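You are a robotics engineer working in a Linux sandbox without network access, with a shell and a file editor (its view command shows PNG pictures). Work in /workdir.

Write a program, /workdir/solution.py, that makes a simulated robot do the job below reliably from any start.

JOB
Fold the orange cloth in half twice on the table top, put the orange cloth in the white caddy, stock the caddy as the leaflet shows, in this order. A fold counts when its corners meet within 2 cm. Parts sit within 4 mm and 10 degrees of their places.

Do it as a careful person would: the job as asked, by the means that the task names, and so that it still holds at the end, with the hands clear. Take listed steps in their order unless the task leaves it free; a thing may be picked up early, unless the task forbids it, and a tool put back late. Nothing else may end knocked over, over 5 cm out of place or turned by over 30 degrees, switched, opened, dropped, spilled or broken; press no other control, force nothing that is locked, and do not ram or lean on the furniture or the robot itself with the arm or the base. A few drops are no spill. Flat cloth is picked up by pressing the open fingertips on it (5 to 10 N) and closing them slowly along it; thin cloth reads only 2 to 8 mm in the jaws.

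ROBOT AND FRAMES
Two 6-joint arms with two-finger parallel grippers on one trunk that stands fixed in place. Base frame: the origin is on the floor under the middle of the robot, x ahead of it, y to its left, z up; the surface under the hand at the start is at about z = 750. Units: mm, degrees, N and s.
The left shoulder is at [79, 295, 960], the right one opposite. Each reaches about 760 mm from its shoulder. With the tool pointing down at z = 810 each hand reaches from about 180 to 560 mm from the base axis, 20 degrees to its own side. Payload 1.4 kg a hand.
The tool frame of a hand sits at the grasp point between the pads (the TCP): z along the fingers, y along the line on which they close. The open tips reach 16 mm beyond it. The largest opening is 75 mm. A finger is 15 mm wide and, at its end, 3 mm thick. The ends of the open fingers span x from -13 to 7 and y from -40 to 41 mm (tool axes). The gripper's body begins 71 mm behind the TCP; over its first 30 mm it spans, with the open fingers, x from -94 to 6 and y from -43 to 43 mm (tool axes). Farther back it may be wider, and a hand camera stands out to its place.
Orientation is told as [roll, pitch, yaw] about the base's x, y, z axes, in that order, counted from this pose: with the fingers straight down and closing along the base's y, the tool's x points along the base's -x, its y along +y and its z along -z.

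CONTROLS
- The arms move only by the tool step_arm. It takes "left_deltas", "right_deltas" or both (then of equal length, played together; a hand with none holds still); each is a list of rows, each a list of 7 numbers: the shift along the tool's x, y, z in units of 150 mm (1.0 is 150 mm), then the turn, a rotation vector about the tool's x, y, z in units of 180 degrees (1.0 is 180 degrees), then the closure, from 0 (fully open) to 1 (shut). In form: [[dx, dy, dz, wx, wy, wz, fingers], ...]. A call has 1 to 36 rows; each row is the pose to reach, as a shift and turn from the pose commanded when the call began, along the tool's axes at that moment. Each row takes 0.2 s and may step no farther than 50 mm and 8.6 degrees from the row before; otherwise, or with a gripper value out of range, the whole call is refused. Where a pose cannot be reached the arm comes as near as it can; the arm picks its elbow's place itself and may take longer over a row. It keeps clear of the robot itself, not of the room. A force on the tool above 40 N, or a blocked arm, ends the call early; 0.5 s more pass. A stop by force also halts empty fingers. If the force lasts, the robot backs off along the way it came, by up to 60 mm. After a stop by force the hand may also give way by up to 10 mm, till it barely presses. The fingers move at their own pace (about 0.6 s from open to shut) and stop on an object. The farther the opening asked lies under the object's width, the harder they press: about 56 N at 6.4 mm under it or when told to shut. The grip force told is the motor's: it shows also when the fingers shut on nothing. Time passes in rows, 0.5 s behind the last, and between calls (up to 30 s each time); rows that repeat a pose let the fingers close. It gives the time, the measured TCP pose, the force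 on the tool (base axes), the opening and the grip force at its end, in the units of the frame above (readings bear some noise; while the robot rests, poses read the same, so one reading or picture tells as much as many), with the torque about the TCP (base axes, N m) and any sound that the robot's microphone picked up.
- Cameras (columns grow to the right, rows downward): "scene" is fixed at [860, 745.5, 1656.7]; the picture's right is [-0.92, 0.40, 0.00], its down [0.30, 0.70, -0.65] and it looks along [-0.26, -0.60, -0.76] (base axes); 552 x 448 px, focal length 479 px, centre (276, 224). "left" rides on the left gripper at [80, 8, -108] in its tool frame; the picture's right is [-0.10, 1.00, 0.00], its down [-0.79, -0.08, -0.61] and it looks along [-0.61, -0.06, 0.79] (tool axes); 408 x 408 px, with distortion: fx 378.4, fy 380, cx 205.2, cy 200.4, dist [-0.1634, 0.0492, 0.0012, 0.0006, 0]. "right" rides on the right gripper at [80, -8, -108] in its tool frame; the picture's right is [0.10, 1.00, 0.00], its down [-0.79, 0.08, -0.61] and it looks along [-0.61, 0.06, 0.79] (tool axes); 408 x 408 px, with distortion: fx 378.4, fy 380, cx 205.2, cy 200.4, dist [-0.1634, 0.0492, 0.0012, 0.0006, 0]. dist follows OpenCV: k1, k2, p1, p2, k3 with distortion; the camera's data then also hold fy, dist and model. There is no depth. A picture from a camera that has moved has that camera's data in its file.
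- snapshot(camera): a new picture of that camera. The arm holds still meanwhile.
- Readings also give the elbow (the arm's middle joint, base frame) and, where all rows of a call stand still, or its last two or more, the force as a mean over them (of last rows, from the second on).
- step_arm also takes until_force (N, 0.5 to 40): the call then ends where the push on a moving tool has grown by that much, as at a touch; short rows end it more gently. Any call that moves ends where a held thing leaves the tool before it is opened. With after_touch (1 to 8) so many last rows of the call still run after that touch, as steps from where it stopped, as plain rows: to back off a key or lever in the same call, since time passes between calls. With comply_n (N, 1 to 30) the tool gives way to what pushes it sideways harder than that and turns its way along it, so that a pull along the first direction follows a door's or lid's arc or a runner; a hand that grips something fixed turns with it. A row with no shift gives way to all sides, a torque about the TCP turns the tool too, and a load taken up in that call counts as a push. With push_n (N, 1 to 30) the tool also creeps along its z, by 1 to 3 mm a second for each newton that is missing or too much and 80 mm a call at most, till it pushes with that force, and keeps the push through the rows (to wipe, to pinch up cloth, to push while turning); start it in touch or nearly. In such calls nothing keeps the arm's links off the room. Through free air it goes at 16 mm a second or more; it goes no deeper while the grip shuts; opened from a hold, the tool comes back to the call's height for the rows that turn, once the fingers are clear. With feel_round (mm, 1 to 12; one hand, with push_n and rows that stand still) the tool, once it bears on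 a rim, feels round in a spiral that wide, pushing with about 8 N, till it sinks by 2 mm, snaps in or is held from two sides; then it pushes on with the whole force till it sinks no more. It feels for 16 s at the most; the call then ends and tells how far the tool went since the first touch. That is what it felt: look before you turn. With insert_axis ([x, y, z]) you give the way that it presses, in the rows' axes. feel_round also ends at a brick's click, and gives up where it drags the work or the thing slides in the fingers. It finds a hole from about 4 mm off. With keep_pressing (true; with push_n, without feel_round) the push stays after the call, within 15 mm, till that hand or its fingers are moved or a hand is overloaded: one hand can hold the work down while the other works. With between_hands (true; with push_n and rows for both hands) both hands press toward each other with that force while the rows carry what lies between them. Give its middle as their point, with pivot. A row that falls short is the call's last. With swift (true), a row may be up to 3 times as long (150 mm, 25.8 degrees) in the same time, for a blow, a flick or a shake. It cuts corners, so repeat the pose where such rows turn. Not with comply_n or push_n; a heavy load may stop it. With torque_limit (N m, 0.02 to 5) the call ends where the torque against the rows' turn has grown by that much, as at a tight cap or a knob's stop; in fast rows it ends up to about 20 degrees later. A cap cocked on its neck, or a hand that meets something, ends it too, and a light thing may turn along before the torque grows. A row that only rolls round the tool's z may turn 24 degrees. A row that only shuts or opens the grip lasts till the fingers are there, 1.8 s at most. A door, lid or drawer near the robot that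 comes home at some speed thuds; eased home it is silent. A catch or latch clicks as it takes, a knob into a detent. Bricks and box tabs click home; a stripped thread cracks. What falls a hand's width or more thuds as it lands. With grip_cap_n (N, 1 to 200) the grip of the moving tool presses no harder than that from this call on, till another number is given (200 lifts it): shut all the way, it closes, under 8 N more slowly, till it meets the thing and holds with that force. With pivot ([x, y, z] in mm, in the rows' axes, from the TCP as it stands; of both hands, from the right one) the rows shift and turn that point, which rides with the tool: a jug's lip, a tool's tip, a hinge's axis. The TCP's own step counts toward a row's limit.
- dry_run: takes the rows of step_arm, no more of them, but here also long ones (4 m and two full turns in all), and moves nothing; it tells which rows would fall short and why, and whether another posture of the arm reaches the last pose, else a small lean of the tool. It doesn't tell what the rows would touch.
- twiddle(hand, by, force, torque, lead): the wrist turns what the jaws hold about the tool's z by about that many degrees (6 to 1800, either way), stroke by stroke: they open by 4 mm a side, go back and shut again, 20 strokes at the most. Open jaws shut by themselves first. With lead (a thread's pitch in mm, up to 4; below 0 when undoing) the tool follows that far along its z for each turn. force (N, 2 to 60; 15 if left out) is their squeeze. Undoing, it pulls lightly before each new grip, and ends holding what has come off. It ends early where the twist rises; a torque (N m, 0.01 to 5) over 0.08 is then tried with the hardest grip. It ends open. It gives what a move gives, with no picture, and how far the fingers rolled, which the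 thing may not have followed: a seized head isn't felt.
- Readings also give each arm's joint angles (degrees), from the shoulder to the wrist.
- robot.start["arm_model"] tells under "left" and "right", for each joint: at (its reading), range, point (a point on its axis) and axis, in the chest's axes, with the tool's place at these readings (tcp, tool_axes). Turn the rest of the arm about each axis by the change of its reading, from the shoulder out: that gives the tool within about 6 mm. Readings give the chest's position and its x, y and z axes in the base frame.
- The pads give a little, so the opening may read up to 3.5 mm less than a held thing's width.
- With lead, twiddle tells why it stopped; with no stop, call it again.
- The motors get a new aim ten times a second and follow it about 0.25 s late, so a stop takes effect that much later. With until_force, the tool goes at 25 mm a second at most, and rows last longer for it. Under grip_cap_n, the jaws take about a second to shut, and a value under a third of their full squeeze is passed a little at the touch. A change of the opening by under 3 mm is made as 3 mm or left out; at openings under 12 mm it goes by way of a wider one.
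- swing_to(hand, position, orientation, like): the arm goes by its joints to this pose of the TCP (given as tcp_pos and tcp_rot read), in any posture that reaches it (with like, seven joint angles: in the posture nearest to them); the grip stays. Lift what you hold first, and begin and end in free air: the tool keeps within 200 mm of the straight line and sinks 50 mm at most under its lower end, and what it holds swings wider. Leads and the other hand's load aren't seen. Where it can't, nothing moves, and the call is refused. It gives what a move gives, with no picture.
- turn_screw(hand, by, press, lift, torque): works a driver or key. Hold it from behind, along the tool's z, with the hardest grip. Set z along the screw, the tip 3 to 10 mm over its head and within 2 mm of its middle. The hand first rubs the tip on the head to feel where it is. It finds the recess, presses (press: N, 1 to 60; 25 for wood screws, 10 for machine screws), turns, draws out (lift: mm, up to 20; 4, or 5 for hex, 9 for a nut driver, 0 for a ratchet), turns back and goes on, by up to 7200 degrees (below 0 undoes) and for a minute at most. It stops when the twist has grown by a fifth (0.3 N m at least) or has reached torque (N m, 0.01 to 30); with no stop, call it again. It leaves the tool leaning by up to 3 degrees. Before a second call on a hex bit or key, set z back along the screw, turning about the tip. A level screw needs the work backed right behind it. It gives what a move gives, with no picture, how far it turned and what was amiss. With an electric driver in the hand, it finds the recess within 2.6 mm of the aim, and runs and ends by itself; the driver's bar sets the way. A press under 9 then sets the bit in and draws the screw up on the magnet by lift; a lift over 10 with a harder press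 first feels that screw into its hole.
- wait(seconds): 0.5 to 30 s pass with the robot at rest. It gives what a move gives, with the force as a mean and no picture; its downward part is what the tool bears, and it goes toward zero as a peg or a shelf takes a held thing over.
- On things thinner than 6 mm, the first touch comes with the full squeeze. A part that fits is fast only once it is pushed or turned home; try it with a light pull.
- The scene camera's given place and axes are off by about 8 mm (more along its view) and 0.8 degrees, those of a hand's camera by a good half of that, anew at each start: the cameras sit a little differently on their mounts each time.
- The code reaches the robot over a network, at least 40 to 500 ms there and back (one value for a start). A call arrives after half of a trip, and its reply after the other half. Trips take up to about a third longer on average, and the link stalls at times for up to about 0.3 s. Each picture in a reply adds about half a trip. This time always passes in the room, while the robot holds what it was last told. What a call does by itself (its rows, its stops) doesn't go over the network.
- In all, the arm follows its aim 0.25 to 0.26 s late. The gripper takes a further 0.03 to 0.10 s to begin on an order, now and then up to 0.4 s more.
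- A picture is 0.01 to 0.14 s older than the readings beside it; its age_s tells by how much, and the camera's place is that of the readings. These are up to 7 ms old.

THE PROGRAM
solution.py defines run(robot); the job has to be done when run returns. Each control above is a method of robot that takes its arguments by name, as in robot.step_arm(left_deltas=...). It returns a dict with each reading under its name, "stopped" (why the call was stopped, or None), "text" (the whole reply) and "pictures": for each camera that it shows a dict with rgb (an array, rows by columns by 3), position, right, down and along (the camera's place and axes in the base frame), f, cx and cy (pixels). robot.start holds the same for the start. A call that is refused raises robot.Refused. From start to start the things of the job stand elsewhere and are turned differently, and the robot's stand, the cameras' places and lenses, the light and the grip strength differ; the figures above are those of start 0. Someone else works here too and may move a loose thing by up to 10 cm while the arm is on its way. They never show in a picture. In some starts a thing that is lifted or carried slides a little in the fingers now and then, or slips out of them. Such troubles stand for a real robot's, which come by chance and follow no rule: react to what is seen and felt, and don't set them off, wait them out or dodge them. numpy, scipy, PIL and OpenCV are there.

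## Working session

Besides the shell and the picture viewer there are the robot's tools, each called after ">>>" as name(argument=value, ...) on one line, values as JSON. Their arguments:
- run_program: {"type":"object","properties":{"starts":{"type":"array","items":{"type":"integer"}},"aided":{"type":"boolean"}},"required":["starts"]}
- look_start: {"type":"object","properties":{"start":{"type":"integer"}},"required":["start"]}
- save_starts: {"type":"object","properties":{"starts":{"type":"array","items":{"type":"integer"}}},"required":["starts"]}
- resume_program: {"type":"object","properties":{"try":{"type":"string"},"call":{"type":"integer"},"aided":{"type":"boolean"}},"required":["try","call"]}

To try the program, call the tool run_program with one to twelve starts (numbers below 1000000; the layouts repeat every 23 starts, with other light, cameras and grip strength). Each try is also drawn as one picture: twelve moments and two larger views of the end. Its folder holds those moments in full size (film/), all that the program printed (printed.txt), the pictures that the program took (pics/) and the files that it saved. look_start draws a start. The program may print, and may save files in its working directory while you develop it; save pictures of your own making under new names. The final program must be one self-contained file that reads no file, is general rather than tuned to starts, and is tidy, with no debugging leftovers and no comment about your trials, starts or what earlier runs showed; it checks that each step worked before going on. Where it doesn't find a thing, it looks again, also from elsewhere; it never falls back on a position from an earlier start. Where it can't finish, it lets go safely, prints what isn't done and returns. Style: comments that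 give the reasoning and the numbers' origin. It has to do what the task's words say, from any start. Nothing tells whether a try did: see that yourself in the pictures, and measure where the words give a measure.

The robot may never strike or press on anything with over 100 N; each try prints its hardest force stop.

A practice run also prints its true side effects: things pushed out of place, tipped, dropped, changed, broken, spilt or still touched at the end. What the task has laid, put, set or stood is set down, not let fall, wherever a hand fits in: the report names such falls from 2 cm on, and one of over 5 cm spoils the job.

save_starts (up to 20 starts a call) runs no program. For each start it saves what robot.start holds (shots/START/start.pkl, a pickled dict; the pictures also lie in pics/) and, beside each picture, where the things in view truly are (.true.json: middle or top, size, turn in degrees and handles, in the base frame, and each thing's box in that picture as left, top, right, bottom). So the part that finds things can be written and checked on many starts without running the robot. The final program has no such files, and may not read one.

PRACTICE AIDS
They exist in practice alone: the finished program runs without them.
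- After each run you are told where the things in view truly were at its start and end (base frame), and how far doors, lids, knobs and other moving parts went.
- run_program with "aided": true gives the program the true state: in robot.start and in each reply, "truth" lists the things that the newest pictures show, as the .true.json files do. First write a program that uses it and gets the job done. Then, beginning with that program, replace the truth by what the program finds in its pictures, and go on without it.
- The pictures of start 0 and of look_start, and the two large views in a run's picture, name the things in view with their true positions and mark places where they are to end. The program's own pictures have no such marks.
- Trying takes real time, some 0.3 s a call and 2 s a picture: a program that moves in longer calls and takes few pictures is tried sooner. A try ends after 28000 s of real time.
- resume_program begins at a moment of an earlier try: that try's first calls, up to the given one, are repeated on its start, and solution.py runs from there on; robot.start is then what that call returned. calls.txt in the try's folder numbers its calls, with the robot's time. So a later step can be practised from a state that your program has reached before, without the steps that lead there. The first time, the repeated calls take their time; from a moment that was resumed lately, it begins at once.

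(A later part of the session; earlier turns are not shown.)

```bash
cd /workdir; cat exp/hooks.py exp/f1.py exp/s1.py exp/tail.py exp/dbg.py
```

```text
TN=dict(zip(OUTLINES,('sealed blue spray','small refill bottle','small water bottle','orange funnel','neck brush')))
def P(part): return None if part.pose is None else (loc(part.pose[0]),part.pose[1][:,2].round(2))
def hook(cls,name,show):
    f=getattr(cls,name)
    def g(s,*a,**k):
        t=time.process_time(); r=f(s,*a,**k); log('##',name,*show(s,r,*a),f'{time.process_time()-t:.1f}s'); return r
    setattr(cls,name,g)
def tl(l): return round(np.degrees(np.arctan2(-l[1][2,0],-l[1][2,2])))
hook(Kit,'check',lambda s,r,p,v,pose,*a:(p.name,round(r[1],2),loc(r[0][0]),r[0][0]-pose[0],p.level))
hook(Kit,'plan',lambda s,r,p,*a:(p.name,r and (r[0].side,tl(r[1]),r[1][0].round(),loc(r[2][0]))))
hook(Kit,'in_hand',lambda s,r,v,*a:(r,s.hold[0],round(heading(s.hold[1][::-2,2]),1),loc(s.held[0])))
hook(Stocking,'sight_seat',lambda s,r,p,*a:(None if r is None else (r-s.seat(p),loc(r)),))
hook(Stocking,'sits',lambda s,r,p,v,*a:(p.name,r))
hook(Stocking,'wall_grip',lambda s,r,*a:(r[0].side,r[1][0],tl(r[1])))
hook(Stocking,'locate',lambda s,r,*a:(s.spot(),))
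def true_frame():
    if 'F' not in NOW:
        c=next((c for c in (find(t,'white caddy','top') for t in [NOW['robot'].start.get('truth')]+[e['truth'] for e in LOG]) if c),None)
        if c is None: return NOW['S'].room.frame
        f=flat_pose(vec(*c['top'][:2],c['yaw'])); NOW['F']=carried(f,-170*Y),f[1]
    return NOW['F']
def TC(truth=None):
    c=find(truth or NOW['truth'],'orange cloth')
    if c is None: return None
    F=true_frame(); C=(vec(*c['own_corners'])-F[0])@F[1]
    if 'idx' not in NOW: NOW['idx']=[int((C[:,:2]@d).argmax()) for d in((-1,-1),(1,-1),(1,1),(-1,1))]
    return C[NOW['idx']]
def TS():
    if not NOW['robot'].start.get('truth'): return ''
    C=TC(); return '' if C is None else 'T '+' '.join(','.join(str(round(x)) for x in c) for c in C)
def state(tag,arm=None):
    if not NOW['robot'].start.get('truth'): return
    if arm: NOW['S'].picture(arm)
    else: scene()
    log('STATE',tag,len(LOG)-1,TS())
def gaps(n):
    C=TC(); return None if C is None else [round(norm((C[i]-C[j])[:2])) for i,j in((0,3),(1,2),(0,1),(2,3),(0,2),(1,3))[:n]]
hook(Cloth,'measure',lambda s,r,*a:(s.corners.ravel(),TS()))
hook(Cloth,'rim_below',lambda s,r,*a:(len(r[0]),TS()))
hook(Cloth,'has_moved',lambda s,r,*a:(r,))
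hook(Cloth,'rolling',lambda s,r,*a:(round(r[0],1),a[0],r[1].side,r[2],r[3]))
hook(Cloth,'seek',lambda s,r,*a:(r,))
hook(Cloth,'lay',lambda s,r,*a:(a[1],))
hook(Cloth,'choose',lambda s,r,*a:(round(r[0],1),))
hook(Cloth,'drag',lambda s,r,*a:(a[0].ravel(),a[1].ravel()))
_cc=cloth_corner
def cloth_corner(*a):
    r=_cc(*a); log('corner',a[1:],r); return r
_scoop=Cloth.scoop
def scoop(s,takes):
    r=_scoop(s,takes); log('## scoop',r,[(a.side[0],t[0],t[1],a.gap,s.tip(a),s.hooks.get(a)) for a,t in takes.items()]); print('s',*[a.gap for a in takes],end=' ')
    state('scooped',next(iter(takes)))
    return r
Cloth.scoop=scoop
_lg=Cloth.let_go
def let_go(s,jaws):
    state('laid '+str([(s.tip(a),s.hooks[a],jaws[a]) for a in jaws]).replace('array',''),next(iter(jaws)))
    _lg(s,jaws); state('free',next(iter(jaws)))
Cloth.let_go=let_go
_con=Room.contrive
def contrive(s,w,*a):
    r=_con(s,w,*a); d={a.side[0]:(loc(w[a][0]).round(),turn_of(w[a][1].T@r[a][1]).round(),round(float(s.strain(a,r[a],4,('left','right'))),1)) for a in w}
    d={k:v for k,v in d.items() if abs(v[1]).max()>4 or v[2]>1}
    if d: log('  contrive',str(d).replace('array',''))
    return r
Room.contrive=contrive
def attempt(K,part,f):
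    for k in range(4):
        try: return f(part)
        except Cramped as e: log('CRAMPED',e); print('[cramped]',end=' '); K.make_room(part)
        except Trouble as e: log('TROUBLE',traceback.format_exc()); print(f'[{e}]',end=' '); K.after_trouble()
    raise Trouble('gave up')
def run(robot):
    S=Survey(robot); S.begin(); K=Kit(S); K.begin(); log('## parts',*[P(p) for p in K.parts]); print('found',round(NOW['t']),end=' ')
    for p in sorted(K.parts,key=lambda p:loc(p.pose[0])[0]):
        t=NOW['t']
        if not p.slim and loc(p.pose[0])[0]<500: attempt(K,p,K.clear); print('up',round(NOW['t']),end=' ') if NOW['t']>t else 0
    C=Cloth(K); S.room.berth=8; S.room.boxes['board']=[box(S.room.frame,(420,TABLE_END),(5,260),(0,BOARD))]; C.first_fold(); C.measure(140); print('F1',gaps(2),round(NOW['t']),end=' ')
    C.second_fold(); C.measure(140); print('F2',gaps(6),round(NOW['t']),end=' ')
    C.put_in(); S.look(C.hands[LEFT],S.caddy_corners(),300); log('STATE in',TS()); print('in',gaps(6),round(NOW['t']))
def shove(S):
    room=S.room; a=S.arms['left']; room.park(S.arms['right'])
    for y in (70,80,90):
        R=room.contrive({a:(room.at(260,y,2),tool(a.bearing(room.at(260,y)),15))},0)[a][1]
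        room.travel(a,placed(room.at(260,y,40),R),opening=0); p=placed(room.at(260,y,2),R)
        a.move(p,a.leaning(p,FINGERTIPS,-5*Z),speed=50,free=False)
        a.move(a.leaning(placed(room.at(260,8,2),R),FINGERTIPS,-5*Z),speed=80,free=False); a.move(shifted(a.pose,60*Z))
def run(robot):
    S=Survey(robot); S.begin(); K=Kit(S); St=Stocking(K); K.begin(); log('## parts',*[P(p) for p in K.parts]); print('found',round(NOW['t']),end=' ')
    for p in sorted(K.parts,key=lambda p:loc(p.pose[0])[0]):
        if not p.upright and not p.slim: attempt(K,p,K.clear); print('up',round(NOW['t']),end=' ')
    shove(S); St.bring(); print('drawn',round(NOW['t']),end=' ')
    for p in K.parts: attempt(K,p,St.stock); print(p.name[:3],round(NOW['t']),end=' ')
    St.put_back(); print('back',round(NOW['t']),St.spot()-St.home)
    for a in K.arms: S.room.park(a)


_run=run
def run(robot):
    try: _run(Spy(robot))
    except Exception as e:
        log(traceback.format_exc()); print('CRASH',repr(e)[:200])
    finally: save()


# ---- development only
import pickle, os, time, traceback
np.set_printoptions(suppress=True,precision=1,linewidth=220)
LOG=[]; NOW={}; _F=open('log.txt','w')
START=int(os.getcwd().split('start')[-1]) if 'start' in os.getcwd() else int(os.environ.get('K',0))
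def log(*a): print(f"{NOW.get('t',0):6.1f} c{NOW.get('n',0)}",*a,file=_F,flush=True)
def extra(r): return ' '.join(l for l in r['text'].split('\n') if not l.startswith(('left_','right_','chest','time_s','stopped','truth','left joints','right joints')))[:200]
class Spy:
    def __init__(s,r): s.r=r; s.start=r.start; s.Refused=r.Refused; NOW['robot']=s; NOW['truth']=r.start.get('truth')
    def __getattr__(s,n):
        def f(**k):
            o=getattr(s.r,n)(**k); NOW['t']=o.get('time_s',NOW.get('t',0)); NOW['n']=NOW.get('n',0)+1; NOW['reply']=o
            if n=='snapshot': NOW['truth']=o.get('truth')
            return o
        return f
def loc(p): 
    r=NOW['S'].room
    return p if r.frame is None else r.local(p)
_drive=drive
def drive(paths,free=True,**o):
    s=_drive(paths,free,**o)
    for a,p in paths.items():
        log('  go',a.side[0],len(p),loc(fingertips(a)),'e',a.pose[0]-p[-1][0],turn_of(a.pose[1]@p[-1][1].T),'F',a.force,'gap',a.gap,s or '',extra(NOW['reply']) if s else '')
    return s
_grip=grip
def grip(o,**k):
    s=_grip(o,**k); log('  grip',[(a.side[0],round(r[-1],1),a.gap) for a,r in o.items()],k or '',s or ''); return s
_init=Survey.__init__
def init(s,*a): NOW['S']=s; _init(s,*a)
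Survey.__init__=init
_picture=Survey.picture
def picture(s,arm):
    v=_picture(s,arm); LOG.append(dict(view=v,truth=NOW['truth'],t=NOW.get('t'),x=s.x.copy(),mounts=dict(s.mounts),frame=s.room.frame,tool=arm.pose,tag=traceback.extract_stack()[-3].name)); v.n=len(LOG)-1
    log('PIC',len(LOG)-1,arm.side,LOG[-1]['tag']); return v
Survey.picture=picture
def scene():
    v=View(NOW['robot'].snapshot(camera='scene')['pictures']['scene']); v.side='scene'
    LOG.append(dict(view=v,truth=NOW['truth'],t=NOW.get('t'),frame=NOW['S'].room.frame,tag='scene')); return len(LOG)-1
def traced(cls,name,show=lambda r:r):
    f=getattr(cls,name)
    def g(*a,**k):
        t=time.process_time(); r=f(*a,**k); log(name,show(r),f'{time.process_time()-t:.2f}s'); return r
    setattr(cls,name,g)
traced(Survey,'see_caddy'); traced(Survey,'see_edge'); traced(Room,'route',lambda r:(len(r[0]),round(r[1],1))); traced(Survey,'vantage',lambda r:r is not None)
def find(truth,name,key='centre'):
    return next((t for t in truth or () if t['name']==name and key in t),None)
def save():
    out=[dict(e,view={k:x for k,x in vars(e['view']).items() if k not in('tone','clear')}) for e in LOG]
    S=NOW.get('S')
    pickle.dump(dict(pics=out,start=NOW['robot'].start.get('truth'),x=S and S.x,cov=S and S.cov,mounts=S and S.mounts,frame=S and S.room.frame),open('log.pkl','wb'))
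```

```bash
cd /workdir; cat src/65_kit.py
```

```text
# ------------------------------------------------------------------ handling the parts

SEEN = 0.27    # a part that is there shows 0.35 to 0.9 of its edges, a wrong guess under 0.25
# Tool axes: the place on the pads where a part's axis is to lie. A lying part is taken nearer to the
# fingertips, which then stay off the table.
PAD, PAD_END = vec(-3, 0, 0), vec(0, 0, 8)
# Heights at which a part is gripped: on its straight flank, with the fingertips just above a hole's rim.
GRIP_HEIGHTS = {"spray": 58, "refill bottle": 57, "water bottle": 57, "funnel": 62, "brush": 62}
SEARCHED = 285    # mm from the table's edge: the strip in which the things of the job stand
CLOTH_WORK = vec(500, 65)    # a hand at the cloth's right end reaches this far to the right and into the table
NO_LOAD = np.zeros((0, 4))


class Cramped(Trouble):
    """No hand has the room to take a part."""


def backed(pose, distance):
    return pose[0] - distance * pose[1][..., 2], pose[1]


def stands(pose):
    return pose[1][2, 2] > 0.9


class Kit:
    """Finds the five parts, and carries them."""

    def __init__(self, survey):
        self.survey, self.room, self.arms = survey, survey.room, list(survey.arms.values())
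        self.parts = [Part(name) for name in OUTLINES]
        self.views, self.seated = [], []
        self.level = np.zeros((0, 3))    # places where a bottle can stand
        self.arm = self.part = self.hold = None    # who carries what, and its pose in the hand

    def note(self, part, pose):
        part.pose = pose
        self.room.things.pop(part.name, None)
        if pose is not None:
            self.room.things[part.name] = part.balls()

    def others(self, part):
        return [other for other in self.parts if other is not part and other.pose is not None]

    def balls(self):
        return np.vstack([NO_LOAD, *[part.balls() for part in self.others(None)]])

    def check(self, part, view, pose, slack=10):
        """The pose near a guess at which a part rests, and the share of its edges that the picture shows."""
        pose = part.resting(pose[0], pose[1][:, 2])
        spread = (slack, slack, 3, 0.5, 0.5) if stands(pose) else (slack, 3, slack, 0.8, 12)
        pose, share = part.fit(view, pose, spread, self.others(part), (HOLE_DEPTH + 1) * (stands(pose) and part.slim))
        if share > SEEN:
            self.see_level(part, view, pose)
        # One picture tells the distance poorly: the part is where the sight meets its resting height.
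        rest, sight = part.resting(pose[0], pose[1][:, 2]), unit(carried(pose, part.length / 2 * Z) - view.pose[0])
        return shifted(rest, at_height(sight, 0) * (rest[0] - pose[0])[2] / sight[2] * (sight[2] < -0.4)), share

    def see_level(self, part, view, pose):
        """Notes whether a part rests on the brown table, on the cloth or on the grey board."""
        if stands(pose):
            points = pose[0] + (part.radii[0] + 5) * toward(np.arange(0, 360, 15))
        else:
            points = carried(pose, grid(vec(-1, 1) * (part.radius + 4), [0], np.linspace(0, 60, 12)))
        points[:, 2] = TABLE_Z + BOARD / 2
        seen = view.shows(view.project(points)) & (view.pose[0][2] > TABLE_Z + 0.4 * norm(points - view.pose[0]))
        for one, place in [(part, pose), *[(other, other.pose) for other in self.others(part)]]:
            seen &= ~one.covers(points, view.pose[0], place)
        if seen.sum() > 3:
            brown = pick(cv2.GaussianBlur(warmth(view), (0, 0), 1.0), view.project(points[seen]))
            part.level = np.median(np.select([brown < 0.6, brown < 4.2], [BOARD, 0], 3.5))

    def recognise(self, part, views):
        """A part's likeliest pose in the pictures, or None, and whether two of them agree on it."""
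        places = self.room.at(*grid(np.arange(-250, TABLE_END, 4), np.arange(-8, SEARCHED + 10, 4)).T)
        places = places[np.any([view.shows(view.project(places + 40 * Z)) for view in views], 0)]
        best = (SEEN + 0.05, None, False)
        for lying in (False, True):
            part.level = BOARD / 2
            guess = part.search(views, places, lying)
            fits = sorted((self.check(part, view, guess, 5) for view in views), key=lambda fit: -fit[1])[:2]
            shares = [share for _, share in fits if share >= 0] or [0]
            if np.mean(shares) > best[0] and self.room.local(carried(fits[0][0], part.length / 2 * Z))[1] < SEARCHED + 10:
                agreed = len(shares) == 2 and shares[1] > 0.7 * SEEN
                best = np.mean(shares), blend(fits[0][0], fits[1][0], 0.5 * agreed), agreed
                if best[0] > 0.6:
                    break
        return best[1:]

    def find(self, parts, x=520):
        """Looks along the table, first around x, until these parts are found."""
        for part in parts:
            self.note(part, None)
        # An unknown part may stand anywhere.
        self.room.boxes["unknown"] = [box(self.room.frame, (-600, TABLE_END), (0, 900), (0, 125))]
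        areas = [self.room.at(*grid((middle - 125, middle + 125), (10, 250), (40,)).T) for middle in
                 np.minimum(x + vec(0, 0, 0, -150, -150, 100, 100, -350, -350, -550, -550), TABLE_END - 110)]
        self.views, hinted = [], None
        while areas and len(self.views) < 16 and any(part.pose is None for part in parts):
            # What one picture alone has shown is looked at next, but not twice running.
            hinted = None if hinted is None else carried(hinted, grid((-40, 40), (-40, 40), (0, 100)))
            area = areas.pop(0) if hinted is None else hinted
            for arm in sorted(self.arms, key=lambda arm: norm(area.mean(0) - TURRET[arm.side])):
                pose = self.survey.vantage(arm, area, 380 if hinted is None else 320, self.views[-2:])
                if pose is not None:
                    self.room.travel(arm, pose, ("unknown",) * bool(fingertips(arm)[2] < TABLE_Z + 125), FULL_GAP)
                    self.views.append(self.survey.picture(arm))
                    break
            followed, hinted = hinted is not None, None
            for part in parts:
                if part.pose is None and len(self.views) >= 2:
                    pose, agreed = self.recognise(part, self.views[-4:])
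                    self.note(part, pose if agreed else None)
                    hinted = hinted if agreed or followed or pose is None else pose
        del self.room.boxes["unknown"]
        if any(part.pose is None for part in parts):
            raise Trouble("not found: " + ", ".join(part.name for part in parts if part.pose is None))
        self.level = np.unique(np.vstack([self.level, self.level_spots()]).round(), axis=0)

    def begin(self):
        # Behind the strip stand other things: low ones first, then sprayers and a carton, and on the
        # left the leaflet.
        frame, brush = self.room.frame, self.parts[-1]
        self.room.boxes["behind"] = [box(frame, (190, TABLE_END), (SEARCHED, 900), (0, 75)),
                                     box(frame, (190, TABLE_END), (400, 900), (0, 135)),
                                     box(frame, (-600, 190), (370, 900), (0, 300))]
        self.find(self.parts)
        if brush.upright:    # it stands near the right end of a block, which may be turned by 15 degrees
            self.room.boxes["holder"] = [box((at_height(brush.pose[0], TABLE_Z), frame[1]), (-96, 30), (-35, 35), (0, 38))]

    def ratings(self, arm, poses, gap, part, back):
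        """How ill each of many poses suits the hand, together with the ways up from it and `back` to where
        it looks with open fingers; inf where it cannot be."""
        costs = np.full(len(poses[0]), np.inf)
        rooms = joint_room(arm.joints(poses))
        tried = np.flatnonzero(rooms.min(1) > 3)
        poses, but = chosen(poses, tried), (part.name, self.room.other(arm).side)
        misfits = np.hstack([self.room.misfits(arm, pose, width, but) for pose, width in
                             ((poses, gap), (shifted(poses, 50 * Z), gap), (backed(poses, back), min(gap + 20, FULL_GAP)))])
        cramped = (np.maximum(25 - rooms[tried], 0) ** 2).sum(1) / 400
        tips = body(arm, poses, gap)[:, :TIP_BALLS]
        fits = (misfits.max(1, initial=0) < 2) & ((tips[..., 2] - tips[..., 3]).min(1, initial=np.inf) > TABLE_Z + 3)
        costs[tried] = np.where(fits, (misfits ** 2).sum(1) / 3 + cramped, np.inf)
        return costs

    def opening(self, part):
        return 2 * part.radius + 18

    def reach_in(self, part, height):
        """How far the hand goes forward from where it looks to where it grips."""
        return part.length - height + 32 if part.upright else 65

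    def plan(self, part, goals, heights):
        """The arm, the grip (as a pose of the hand in the part's frame) and the one of the goals that best
        let the part be taken and set down; or None."""
        # Tilts count from the part's length. The camera sees a held part and its hole best when the
        # hand leans a little; a part that stays lying is best taken from above.
        if stands(goals[0]):
            tilts = np.arange(-65, 66, 13 if part.upright else 5)
            awkward = ((tilts - 15) / 40) ** 2
        else:
            tilts = np.r_[-130:-49:10, 50:131:10]
            awkward = ((abs(tilts) - 90) / 40) ** 2
        azimuths = np.arange(0, 360, 9)
        grips = grid(heights, tilts, azimuths)
        local = placed(grips[:, :1] * Z, tool(grips[:, 2], grips[:, 1]), PAD if part.upright else PAD_END)
        best, way_in = (np.inf, None), self.reach_in(part, min(heights))
        for arm in self.arms:
            taking = self.ratings(arm, compose(part.pose, local), self.opening(part), part, way_in).reshape(-1, len(azimuths))
            useful = np.flatnonzero(np.repeat(np.isfinite(taking.min(1)), len(azimuths)))
            for rank, goal in enumerate(goals if len(useful) else ()):
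                setting = np.full(len(grips), np.inf)
                setting[useful] = self.ratings(arm, compose(goal, chosen(local, useful)), self.opening(part) - 6, part, way_in)
                setting = setting.reshape(taking.shape)
                costs = (taking + (setting.min(1, keepdims=True) if stands(goal) else setting)).ravel()
                costs += np.interp(grips[:, 1], tilts, awkward) + 0.3 * rank
                if costs.min() < best[0]:
                    best = costs.min(), (arm, chosen(local, costs.argmin()), goal)
        return best[1]

    def take(self, part, goals, heights):
        """Grips a part and lifts it. Returns the one of the goals that it is to go to."""
        for _ in range(6):
            plan = self.plan(part, goals, heights)
            if plan is None:
                raise Cramped(f"no hand can take the {part.name} and set it down")
            arm, local, goal = plan
            way_in, before = self.reach_in(part, local[0][2]), part.pose
            self.room.travel(arm, backed(compose(before, local), way_in), (), min(self.opening(part) + 20, FULL_GAP))
            pose, share = self.check(part, self.survey.picture(arm), before)
            if share < SEEN:
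                self.find([part], self.room.local(before[0])[0])
                continue
            self.note(part, pose)
            if apart(before, pose)[0] > 15:
                continue
            grasp = compose(pose, local)
            if not arm.move(backed(grasp, way_in - 10), backed(grasp, 18), speed=110, opening=self.opening(part)):
                arm.move(grasp, speed=50)
                arm.settle(grasp, 2.5, 1)
                grip({arm: [0] * 3}, grip_cap_n=45)
                if abs(arm.gap + 1.5 - 2 * part.radius) < 3:
                    # The pads have centred the part between them; its x axis is taken along theirs.
                    place, axes = relative(arm.pose, pose)
                    axis, start = unit(axes[:, 2] * vec(1, 0, 1)), arm.pose
                    if not arm.move(shifted(start, 12 * Z), shifted(start, 45 * Z), speed=60, free=False):
                        if part.upright and not part.slim:
                            self.level = np.vstack([self.level, pose[0]])
                        self.note(part, None)
                        self.arm, self.part = arm, part
                        self.holding((place * vec(1, 0, 1), np.c_[np.cross(Y, axis), Y, axis]))
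                        return goal
                    arm.move(shifted(arm.pose, -6 * Z), speed=30, free=False)    # it slid out: let it stand again
                grip({arm: [self.opening(part)] * 2})
            arm.move(backed(arm.pose, way_in), speed=100)
        raise Trouble(f"the {part.name} could not be gripped")

    def holding(self, hold):
        self.hold = hold
        self.arm.load = NO_LOAD if hold is None else self.part.balls(hold)
        if hold is None:
            self.arm = self.part = None

    @property
    def held(self):
        return compose(self.arm.pose, self.hold)

    def in_hand(self, view, felt=False):
        """Corrects the held part's pose by a picture. Returns whether the part was seen. Its depth in
        the grip is kept unless it has clearly slid; if that depth was `felt`, it is kept anyway."""
        part, arm = self.part, self.arm
        others = self.others(part)
        pose, height = self.held, norm(self.hold[0])
        if part.slim:
            pose, share = part.fit(view, part.swung(view, pose, height), (1, 1.5, 0.8, 1, 1), others)
        else:
            pose, share = part.fit(view, pose, (8, 1.5, 0.8, 1, 5), others)
        if not felt and part.radius > 10:
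            slid, slid_share = part.fit(view, pose, (4, 1.5, 10, 1, 4), others)
            if slid_share > share and norm(slid[0] - pose[0]) > 8:
                pose, share = slid, slid_share
        if 0 <= share < SEEN:
            guesses = [compose(arm.pose, compose((np.zeros(3), about(Y, tilt)), compose(self.hold, (-slide * Z, np.eye(3)))))
                       for slide, tilt in grid((0, 20, 40), (0, 15, -15))]
            other, other_share = max((part.fit(view, guess, (8, 1.5, 10, 1, 8), others) for guess in guesses),
                                     key=lambda fit: fit[1])
            if other_share > share + 0.15:
                pose, share = other, other_share
        if share > 0.6 * SEEN:
            self.holding(relative(arm.pose, part.swung(view, pose, height) if part.slim else pose))
        return share > 0.6 * SEEN

    def settings(self, foot):
        """The hand's poses all around that stand the held part on `foot`, and how ill each suits it."""
        arm = self.arm
        poses = compose((foot, about(Z, np.arange(0, 360, 3.0))), inverted(self.hold))
        arm.load = NO_LOAD
        but = (self.room.other(arm).side,)
        costs = sum(self.room.strain(arm, pose, self.opening(self.part) - 6, but)
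                    for pose in (poses, backed(poses, 50), shifted(poses, 60 * Z))) / 3
        self.holding(self.hold)
        # The camera is to see the foot past the other parts.
        eyes = compose(poses, self.survey.mounts[arm.side])[0][:, None]
        sights = (foot + HOLE_DEPTH * Z + unit(eyes - foot) * np.arange(20, 120, 10)[:, None]) @ np.eye(3, 4)
        costs += 0.7 * (clearance(sights, np.vstack([self.balls(), np.zeros(4)])).min(1) < 4)
        return poses, costs + (np.maximum(25 - joint_room(arm.joints(poses)), 0) ** 2).sum(1) / 400

    def setting(self, foot, like=None):
        """The hand's pose that stands the held part on `foot`, turned as it suits best or as in `like`."""
        if like is not None:
            return compose((foot, about(Z, heading(like[1] @ self.hold[1][:, 1]) - 90)), inverted(self.hold))
        poses, costs = self.settings(foot)
        if costs.min() > 60:
            raise Trouble(f"the hand cannot set the {self.part.name} down as it holds it")
        return chosen(poses, costs.argmin())

    def release(self):
        """Opens the fingers where the part rests, draws back and takes a picture of it."""
        arm, part = self.arm, self.part
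        arm.relax()
        pose, height = self.held, norm(self.hold[0])
        grip({arm: [arm.gap + 6, self.opening(part) - 6]})
        self.holding(None)
        self.note(part, part.resting(pose[0], pose[1][:, 2]))
        start = arm.pose
        arm.move(backed(start, 15), backed(start, 35), speed=70)
        back, wider = backed(start, self.reach_in(part, height)), min(self.opening(part) + 14, FULL_GAP)
        roomy = self.room.air(body(arm, blend(start, back, 0.8), wider), (part.name,)).min() > 8
        arm.move(back, speed=110, opening=wider if roomy else None)
        return self.survey.picture(arm)

    def level_spots(self):
        """Places well to the right of the cloth where the pictures show only board or only wood."""
        spots = self.room.at(*grid(np.arange(490, TABLE_END - 25, 10), np.arange(40, 250, 10), (2,)).T)
        disc = np.vstack([radius * toward(np.arange(0, 360, 20)) for radius in (9, 18, 27)])
        plain, grey = np.zeros((2, len(spots)))
        for view in self.views:
            view = view.without(self.balls())
            seen = view.project(spots[:, None] + disc)
            brown = pick(cv2.GaussianBlur(warmth(view), (0, 0), 1.5), seen)
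            even = (np.ptp(brown, axis=1) < 1.3) & (brown.min(1) > -1.6) & (brown.max(1) < 4)
            plain += np.where(even, 1, -1) * view.shows(seen).all(1)
            grey += (0.6 - brown.mean(1)) * (even & view.shows(seen).all(1))
        spots[:, 2] = TABLE_Z + BOARD * (grey > 0)
        return spots[plain > 0]

    def free_spots(self, part):
        """Up to five level places for a part, as poses, with the most room around them."""
        air = self.room.air(np.c_[self.level + 35 * Z, np.full(len(self.level), 18)], ("table", part.name))
        places = self.room.local(self.level)[:, :2]
        air[(places < CLOTH_WORK + 35).all(1)] = 0
        rating = np.minimum(air, 50) - abs(places[:, 0] - 540) / 20
        spots = []
        for index in np.argsort(-rating):
            if air[index] > 8 and all(norm(self.level[index] - other) > 35 for other in spots):
                spots.append(self.level[index])
        if not spots:
            raise Trouble("there is no free place to stand a bottle")
        return [(spot, np.eye(3)) for spot in spots[:5]]

    def clear(self, part):
        """Stands a bottle on a free place, if it lies or is in the way of the work on the cloth."""
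        goals = self.free_spots(part)
        if self.part is None:
            if part.pose is None:
                self.find([part])
            if part.upright and (self.room.local(part.pose[0])[:2] > CLOTH_WORK).any():
                return
            heights = GRIP_HEIGHTS[part.name] - (vec(0) if part.upright else vec(5, 17))
            if not part.upright and self.plan(part, goals, heights) is None:
                self.lay_out(part, lambda: self.plan(part, self.free_spots(part), heights))
            goals = [self.take(part, self.free_spots(part), heights)]
        self.set_down(goals)

    def lay_out(self, part, suits):
        """Moves a lying part to where a hand can take it aslant, as `suits` tells for the place noted."""
        start, middle, by_foot = part.pose, part.length / 2 * Z, (14, 27, 40)
        for x, y in ((330, 130), (650, 170), (530, 90), self.room.local(carried(start, middle))[:2]):
            goals = []
            for angle in range(0, 360, 30):
                goal = placed(self.room.at(x, y, part.radius + 2), along(toward(angle)), middle)
                self.note(part, goal)
                if self.room.air(part.balls(), (part.name, "table")).min() > 5 and suits():
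                    goals.append(goal)
            self.note(part, start)
            if goals and self.plan(part, goals, by_foot):
                break
        else:
            raise Cramped(f"no hand can take the lying {part.name}")
        goal = self.take(part, goals, by_foot)
        spin = about(Z, heading(goal[1][:, 2]) - heading(self.held[1][:, 2]))
        pose = placed(carried(goal, middle), spin @ self.arm.pose[1], carried(self.hold, middle))
        self.room.travel(self.arm, shifted(pose, 35 * Z), speed=170)
        self.arm.move(shifted(pose, 10 * Z), shifted(pose, -5 * Z), speed=30, free=False)
        pose, share = self.check(part, self.release(), part.pose)
        self.note(part, pose)

    def make_room(self, part):
        """Sets the nearest standing bottle farther away from a part."""
        def distance(pose):
            return norm((pose[0] - part.pose[0])[:2])

        for other in sorted(self.others(part), key=lambda other: distance(other.pose)):
            if other.upright and not other.slim and other not in self.seated:
                goals = [goal for goal in self.free_spots(other) if distance(goal) > distance(other.pose) + 20]
                goals.sort(key=distance, reverse=True)
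                if goals and self.plan(other, goals, (GRIP_HEIGHTS[other.name],)):
                    return self.set_down([self.take(other, goals, (GRIP_HEIGHTS[other.name],))])
        raise Trouble(f"no room can be made around the {part.name}")

    def set_down(self, goals):
        """Stands the held part on the one of these free places that suits the hand best."""
        arm, part = self.arm, self.part
        foot = min((goal[0] for goal in goals), key=lambda foot: self.settings(foot)[1].min())
        pose, part.level = self.setting(foot), foot[2] - TABLE_Z
        self.room.travel(arm, shifted(pose, 40 * Z), speed=170)
        arm.move(shifted(pose, 25 * Z), speed=60)
        self.in_hand(self.survey.picture(arm))
        pose = self.setting(foot, pose)
        if arm.move(shifted(pose, 12 * Z), shifted(pose, -7 * Z), speed=25, free=False) and (arm.pose[0] - pose[0])[2] > 5:
            self.level = self.level[norm(self.level - foot) > 40]
            raise Trouble(f"the hand cannot come down there with the {part.name}")
        pose, share = self.check(part, self.release(), part.pose)
        self.note(part, pose if share > SEEN else None)
        if share < SEEN:
            raise Trouble(f"the {part.name} does not stand")

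    def after_trouble(self):
        """Finds out whether a carried part is still in the hand, and empties a hand that has lost it."""
        self.room.boxes.pop("unknown", None)
        arm = self.arm
        if arm is not None and (arm.gap < 5 or not self.in_hand(self.survey.picture(arm))):
            self.holding(None)
        for arm in self.arms:
            if arm is not self.arm and arm.opening < arm.gap - 2:
                grip({arm: [min(arm.gap + 14, FULL_GAP)] * 2})
                arm.move(backed(arm.pose, 40), speed=80)
```

```bash
cd /workdir; cat src/80_stock.py; sed -n 286,310p src/70_cloth.py
```

```text
# ------------------------------------------------------------------ stocking the caddy

CADDY_MIDDLE = vec(0, (TRAY_BACK + BLOCK_BACK) / 2, 0)
# The caddy's way (x, y, turn) in the room's frame. It is turned near the edge, where its corners,
# 177 from its middle, clear the things behind the strip.
TURNING = vec((90, 140, 0), (150, 108, -35), (190, 108, -60))


def at_height_of(pose, other, above):
    """A pose moved straight up or down to `above` mm over another."""
    return at_height(pose[0], other[0][2] + above), pose[1]


class Stocking:
    """The holes are beyond the reach of an upright hand. So the caddy is drawn to the place where the
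    cloth lay, with its holes toward the parts, and is put back afterwards."""

    def __init__(self, kit):
        self.kit, self.survey, self.room = kit, kit.survey, kit.room
        self.home = self.spot()

    def spot(self):
        """The caddy's middle and turn in the room's frame."""
        place, axes = relative(self.room.frame, self.survey.caddy)
        return np.r_[(place + axes @ CADDY_MIDDLE)[:2], heading(axes[:, 0])]

    def pose(self, spots):
        axes = self.room.frame[1] @ about(Z, spots[..., 2])
        return self.room.at(spots[..., 0], spots[..., 1]) - axes @ CADDY_MIDDLE, axes

    def seat(self, part, caddy=None):
        """Where a part's foot belongs."""
        return carried(caddy or self.survey.caddy, vec(HOLE_X[self.kit.parts.index(part)], HOLE_Y, BLOCK_TOP - HOLE_DEPTH))

    def follow(self):
        for part in self.kit.seated:
            self.kit.note(part, (self.seat(part), np.eye(3)))

    def locate(self, arm):
        """Looks for the caddy around where it is thought to be."""
        views = []
        for attempt in range(4):
            views.append(self.survey.look(arm, self.survey.caddy_corners(), 320 + 50 * attempt, earlier=views))
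            view = views[-1].without(self.kit.balls())
            if self.survey.see_caddy(view, 30):
                return self.follow()
            score, spot = spot_caddy(view)    # someone may have moved it
            if score > 0.58 or attempt == 1:
                self.survey.guess(self.survey.CADDY, spot if score > 0.58 else self.survey.x[self.survey.CADDY],
                                  np.diag(vec(20, 20, 6) ** 2))
                self.follow()
                if self.survey.see_caddy(views[-1].without(self.kit.balls()), 48):
                    return self.follow()
        raise Trouble("the caddy was lost from sight")

    def wall_grip(self, spots):
        """The arm and the grip on one of the tray's walls, in the caddy's frame, that suit the whole way."""
        side = CADDY_HALF - WALL / 2
        walls = np.array([*[(s * side, y, 90) for s in (-1, 1) for y in range(-75, 60, 20)],
                          *[(x, TRAY_BACK + WALL / 2, 0) for x in range(-100, 101, 25)]])
        grips = grid(range(len(walls)), (0, 180), range(-35, 46, 5))
        walls = walls[grips[:, 0].astype(int)]
        # The fingertips end 4 mm above the tray's floor.
        local = placed(np.c_[walls[:, :2], np.full(len(walls), TRAY_FLOOR + 7)], tool(walls[:, 2] + grips[:, 1], grips[:, 2]))
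        riders = [part.name for part in self.kit.seated]
        best = (np.inf, None, None)
        for arm in self.kit.arms:
            rooms = np.min([joint_room(arm.joints(compose(self.pose(spot), local))) for spot in spots], 0)
            tried = np.argsort(-rooms.min(1))[:150]
            costs = (np.maximum(20 - rooms[tried], 0) ** 2).sum(1) / 100 + 1000 * (rooms[tried].min(1) < 2)
            but = ("caddy", self.room.other(arm).side)
            for i, spot in enumerate(spots):
                poses = compose(self.pose(spot), chosen(local, tried))
                costs += self.room.strain(arm, poses, 26, (*but, *riders, "cloth") if i else but) / (len(spots) if i else 1)
            if costs.min() < best[0]:
                best = costs.min(), arm, chosen(local, tried[costs.argmin()])
        if best[0] > 500:
            raise Trouble("no hand can draw the caddy")
        return best[1:]

    def draw(self, marks):
        """Slides the caddy through these spots by a wall of its tray."""
        for attempt in range(3):
            way = np.vstack([self.spot(), marks])
            way[0, 2] = way[1, 2] + wrap(way[0, 2] - way[1, 2])
            spots = np.vstack([np.linspace(a, b, int(max(norm(b - a) / 25, 2)), endpoint=False)
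                               for a, b in zip(way[:-1], way[1:])] + [way[-1]])
            arm, local = self.wall_grip(spots)
            self.room.park(self.room.other(arm))
            self.room.travel(arm, shifted(compose(self.survey.caddy, local), 55 * Z), opening=FULL_GAP)
            if not self.survey.see_caddy(self.survey.picture(arm).without(self.kit.balls()), 18):
                self.locate(arm)
                self.room.travel(arm, shifted(compose(self.survey.caddy, local), 55 * Z))
            grasp = compose(self.survey.caddy, local)
            arm.move(shifted(grasp, 22 * Z), speed=100, opening=26)
            arm.move(grasp, speed=50)
            grip({arm: [0] * 2}, grip_cap_n=200)
            if 0.8 < arm.gap < 9 and apart(arm.pose, grasp)[0] < 7:
                path = [compose(self.pose(spot), local) for spot in spots[1:]]
                if not arm.move(*path, speed=70, free=False):
                    for _ in range(2):    # the soft arm lags behind: pull on by as much
                        arm.move(path[-1], speed=40, free=False, onward=True)
                arm.relax()
            place, axes = compose(arm.pose, inverted(local))
            moved = compose((place, axes), inverted(self.survey.caddy))
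            self.survey.guess(self.survey.CADDY, np.r_[place[:2], heading(axes[:, 0])], np.diag(vec(12, 12, 5) ** 2))
            self.follow()
            if "cloth" in self.room.things:
                self.room.things["cloth"][:, :2] = carried(moved, self.room.things["cloth"][:, :3])[:, :2]
            grip({arm: [24] * 2})
            arm.move(shifted(arm.pose, 20 * Z), shifted(arm.pose, 60 * Z), speed=100)
            self.locate(arm)
            off = self.spot() - marks[-1]
            if norm(off[:2]) < 24 + 8 * attempt and abs(wrap(off[2])) < 12:
                return
            # Go on with the mark after the one that it has got to.
            marks = marks[min(norm(way - self.spot()).argmin(), len(marks) - 1):]
        raise Trouble("the caddy could not be drawn to its place")

    def bring(self):
        # The parts' board reaches up to 140 mm to the left of the brush.
        lefts = self.room.local(self.kit.balls()[:, :3])[:, 0] - self.kit.balls()[:, 3]
        limit = min(lefts.min() - 18, self.room.local(self.kit.parts[-1].pose[0])[0] - 140)
        self.draw(np.vstack([TURNING, (np.clip(limit - CADDY_HALF, 200, 300), 140, -90)]))

    def put_back(self):
        self.draw(np.vstack([TURNING[::-1], self.home]))

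    def sight_seat(self, part, view, pose, guess, search):
        """A part's seat as this very picture shows it, which is free of the arm's errors; or None. It is
        within `search` mm of `guess`, and the part is at `pose`."""
        caddy, eye, seat = self.survey.caddy, view.pose[0], self.seat(part)
        points, tangents = caddy_edges((eye - caddy[0]) @ caddy[1], 3)
        points, tangents = carried(caddy, points), tangents @ caddy[1].T
        useful = (norm(points - seat - HOLE_DEPTH * Z) < 60) & ~part.covers(points, eye, pose)
        for other in self.kit.others(part):
            useful &= ~other.covers(points, eye)
        spots, steps = view.across(points, tangents)
        useful &= view.shows(spots)
        points, steps = points[useful], steps[useful]
        if len(points) < 15:
            return None
        white, shifts = view.tone.min(2), guess - seat + grid(*[range(-search, search + 1)] * 2, [0])
        (du, dv), tried = slopes(white, 2.0), view.project(points + shifts[:, None])
        score = np.clip(pick(du, tried) * steps[:, 0] + pick(dv, tried) * steps[:, 1], -0.1, 0.4).sum(1)
        shift, image = shifts[score.argmax()], cv2.GaussianBlur(white, (0, 0), 0.9)
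        for reach in (4, 2.5):
            found, weight = view.edges(image, view.project(points + shift), steps, reach, lambda d: d / 0.5)
            shift, miss, _ = robust_fit(lambda x: ((view.project(points + x) - found) * steps).sum(1) * weight,
                                        shift, reach / 3, (guess - seat, vec(search, search, 0.1) / 2))
        good = (weight > 0.4) & (abs(miss) < 1.2)
        return seat + shift if good.sum() > max(12, 0.35 * len(points)) else None

    def insert(self):
        """Sets the held part into its hole. Returns where the hole was seen."""
        kit, arm, part = self.kit, self.kit.arm, self.kit.part
        for _ in range(2):
            pose = kit.setting(self.seat(part))
            self.room.travel(arm, shifted(pose, (HOLE_DEPTH + 40) * Z), speed=170)
            view = self.survey.picture(arm)
            kit.in_hand(view)
            foot = self.sight_seat(part, view, kit.held, self.seat(part), 12)
            if foot is not None:
                break
            self.locate(arm)
        else:
            raise Trouble(f"the hole for the {part.name} is not seen")
        arm.move(shifted(kit.setting(foot, pose), (HOLE_DEPTH + 20) * Z), speed=50)
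        felt = False
        for _ in range(5):
            view = self.survey.picture(arm)
            kit.in_hand(view, felt)
            seen = self.sight_seat(part, view, kit.held, foot, 4)
            foot = foot if seen is None else seen
            pose = kit.setting(foot, pose)
            self.hover(foot + (HOLE_DEPTH + 7) * Z, pose)
            arm.move(at_height_of(arm.pose, pose, HOLE_DEPTH - 11), speed=25, free=False, onward=True)
            if (arm.pose[0] - pose[0])[2] < HOLE_DEPTH - 6:
                # The hole leads now: go straight down from where it has put the hand, rocking if it jams.
                down = at_height_of(arm.pose, pose, -6)
                arm.move(down, speed=35, free=False, onward=True)
                for depth in (2, 8):
                    if (arm.pose[0] - pose[0])[2] > 4:
                        arm.move(*[shifted(down, 3 * toward(a) - depth * Z) for a in range(0, 400, 60)],
                                 shifted(down, -depth * Z), speed=30, free=False)
                if (arm.pose[0] - pose[0])[2] < 14:
                    return foot
            if (arm.pose[0] - pose[0])[2] > HOLE_DEPTH - 12:
                # It stands on the rim, which tells how deep it is in the grip.
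                kit.holding(relative(arm.pose, (at_height(kit.held[0], foot[2] + HOLE_DEPTH - 1), kit.held[1])))
                felt = True
            arm.move(at_height_of(arm.pose, kit.setting(foot, pose), HOLE_DEPTH + 14), speed=40, free=False)
        raise Trouble(f"the {part.name} does not enter its hole")

    def hover(self, point, pose):
        """Brings the held part's foot from above to a point. The rim's chamfer catches it from 3 mm off,
        and the sticking joints scatter as much, so the hand comes down anew until it is well within."""
        arm, drift = self.kit.arm, np.zeros(3)
        for attempt in range(12):
            aim = self.kit.setting(point - drift, pose)
            arm.move(shifted(aim, 13 * Z), aim, speed=45, free=False)
            miss = self.kit.held[0] - point
            if norm(miss[:2]) < 1.2 + 0.12 * attempt and miss[2] > -5:
                break
            drift += 0.6 * miss

    def sits(self, part, view, guess):
        """Whether a picture shows a part down in its hole; None if it cannot tell."""
        foot = self.sight_seat(part, view, (guess, np.eye(3)), guess, 3)
        foot = guess if foot is None else foot
        pose, share = part.fit(view, (foot, np.eye(3)), (1.5, 1.5, 12, 2, 2), self.kit.others(part), HOLE_DEPTH + 1)
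        return None if share < 0 else share > SEEN and norm(pose[0] - foot) < 9

    def stock(self, part):
        kit = self.kit
        if kit.part is None:
            if part.pose is None:
                kit.find([part], 420)
            if norm((part.pose[0] - self.seat(part))[:2]) < 15 and part.upright:    # it has got there after all
                kit.seated.append(part)
                return self.follow()
            if not part.upright and not part.slim:
                kit.stand_up(part)
            goals, heights = [(self.seat(part), np.eye(3))], (GRIP_HEIGHTS[part.name],)
            if not part.upright and kit.plan(part, goals, heights) is None:
                kit.lay_out(part, lambda: kit.plan(part, goals, heights))
            kit.take(part, goals, heights)
        foot = self.insert()
        if not self.sits(part, kit.release(), foot):
            kit.note(part, None)
            raise Trouble(f"the {part.name} does not sit in its hole")
        kit.seated.append(part)
        self.follow()
        def ways():
            return {arm: self.scoop_way(side, one[0]) for arm, (side, one) in takes.items()}

        self.approach({arm: self.jaw_pose(way[0, :3], way[0, 3], jaws[arm]) for arm, way in ways().items()},
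                      {arm: way[0, 3] for arm, way in ways().items()})
        for arm, (side, _) in takes.items():
            view, before = self.survey.picture(arm), self.grip_spot(side)
            self.survey.see_edge(view, 8, 1)
            seen = self.near_corners(self.rim(view))
            if side not in seen and self.has_moved(arm):
                return False
            for one in seen if self.layers == 4 else {side} & set(seen):
                self.corner(one)[:] = seen[one]
            if (abs(self.grip_spot(side) - (before[0], -self.overhang)) > (25, 8)).any():
                return False
        stopped = (self.trace({arm: way[:3] for arm, way in ways().items()}, jaws, 80)
                   or self.trace({arm: way[2:] for arm, way in ways().items()}, jaws, 35))
        if not stopped:
            self.trace({arm: np.vstack([way[-1], way[-1] * (1, 1, 1, 0) + (0, 0, 2, 0)]) for arm, way in ways().items()},
                       jaws, 30, free=False)
            grip({arm: [0, 0] for arm in takes}, grip_cap_n=200)
        # Squeezed, a layer reads 2 to 3 mm. Much more is a turned corner or the table.
        if not stopped and all(0.3 < arm.gap / self.top < 0.5 + 2 / self.top for arm in takes):
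            for arm, (side, _) in takes.items():
                self.hooks[arm] = vec(self.corner(side)[0], self.grip_spot(side)[1]) - self.tip(arm)[:2]
```

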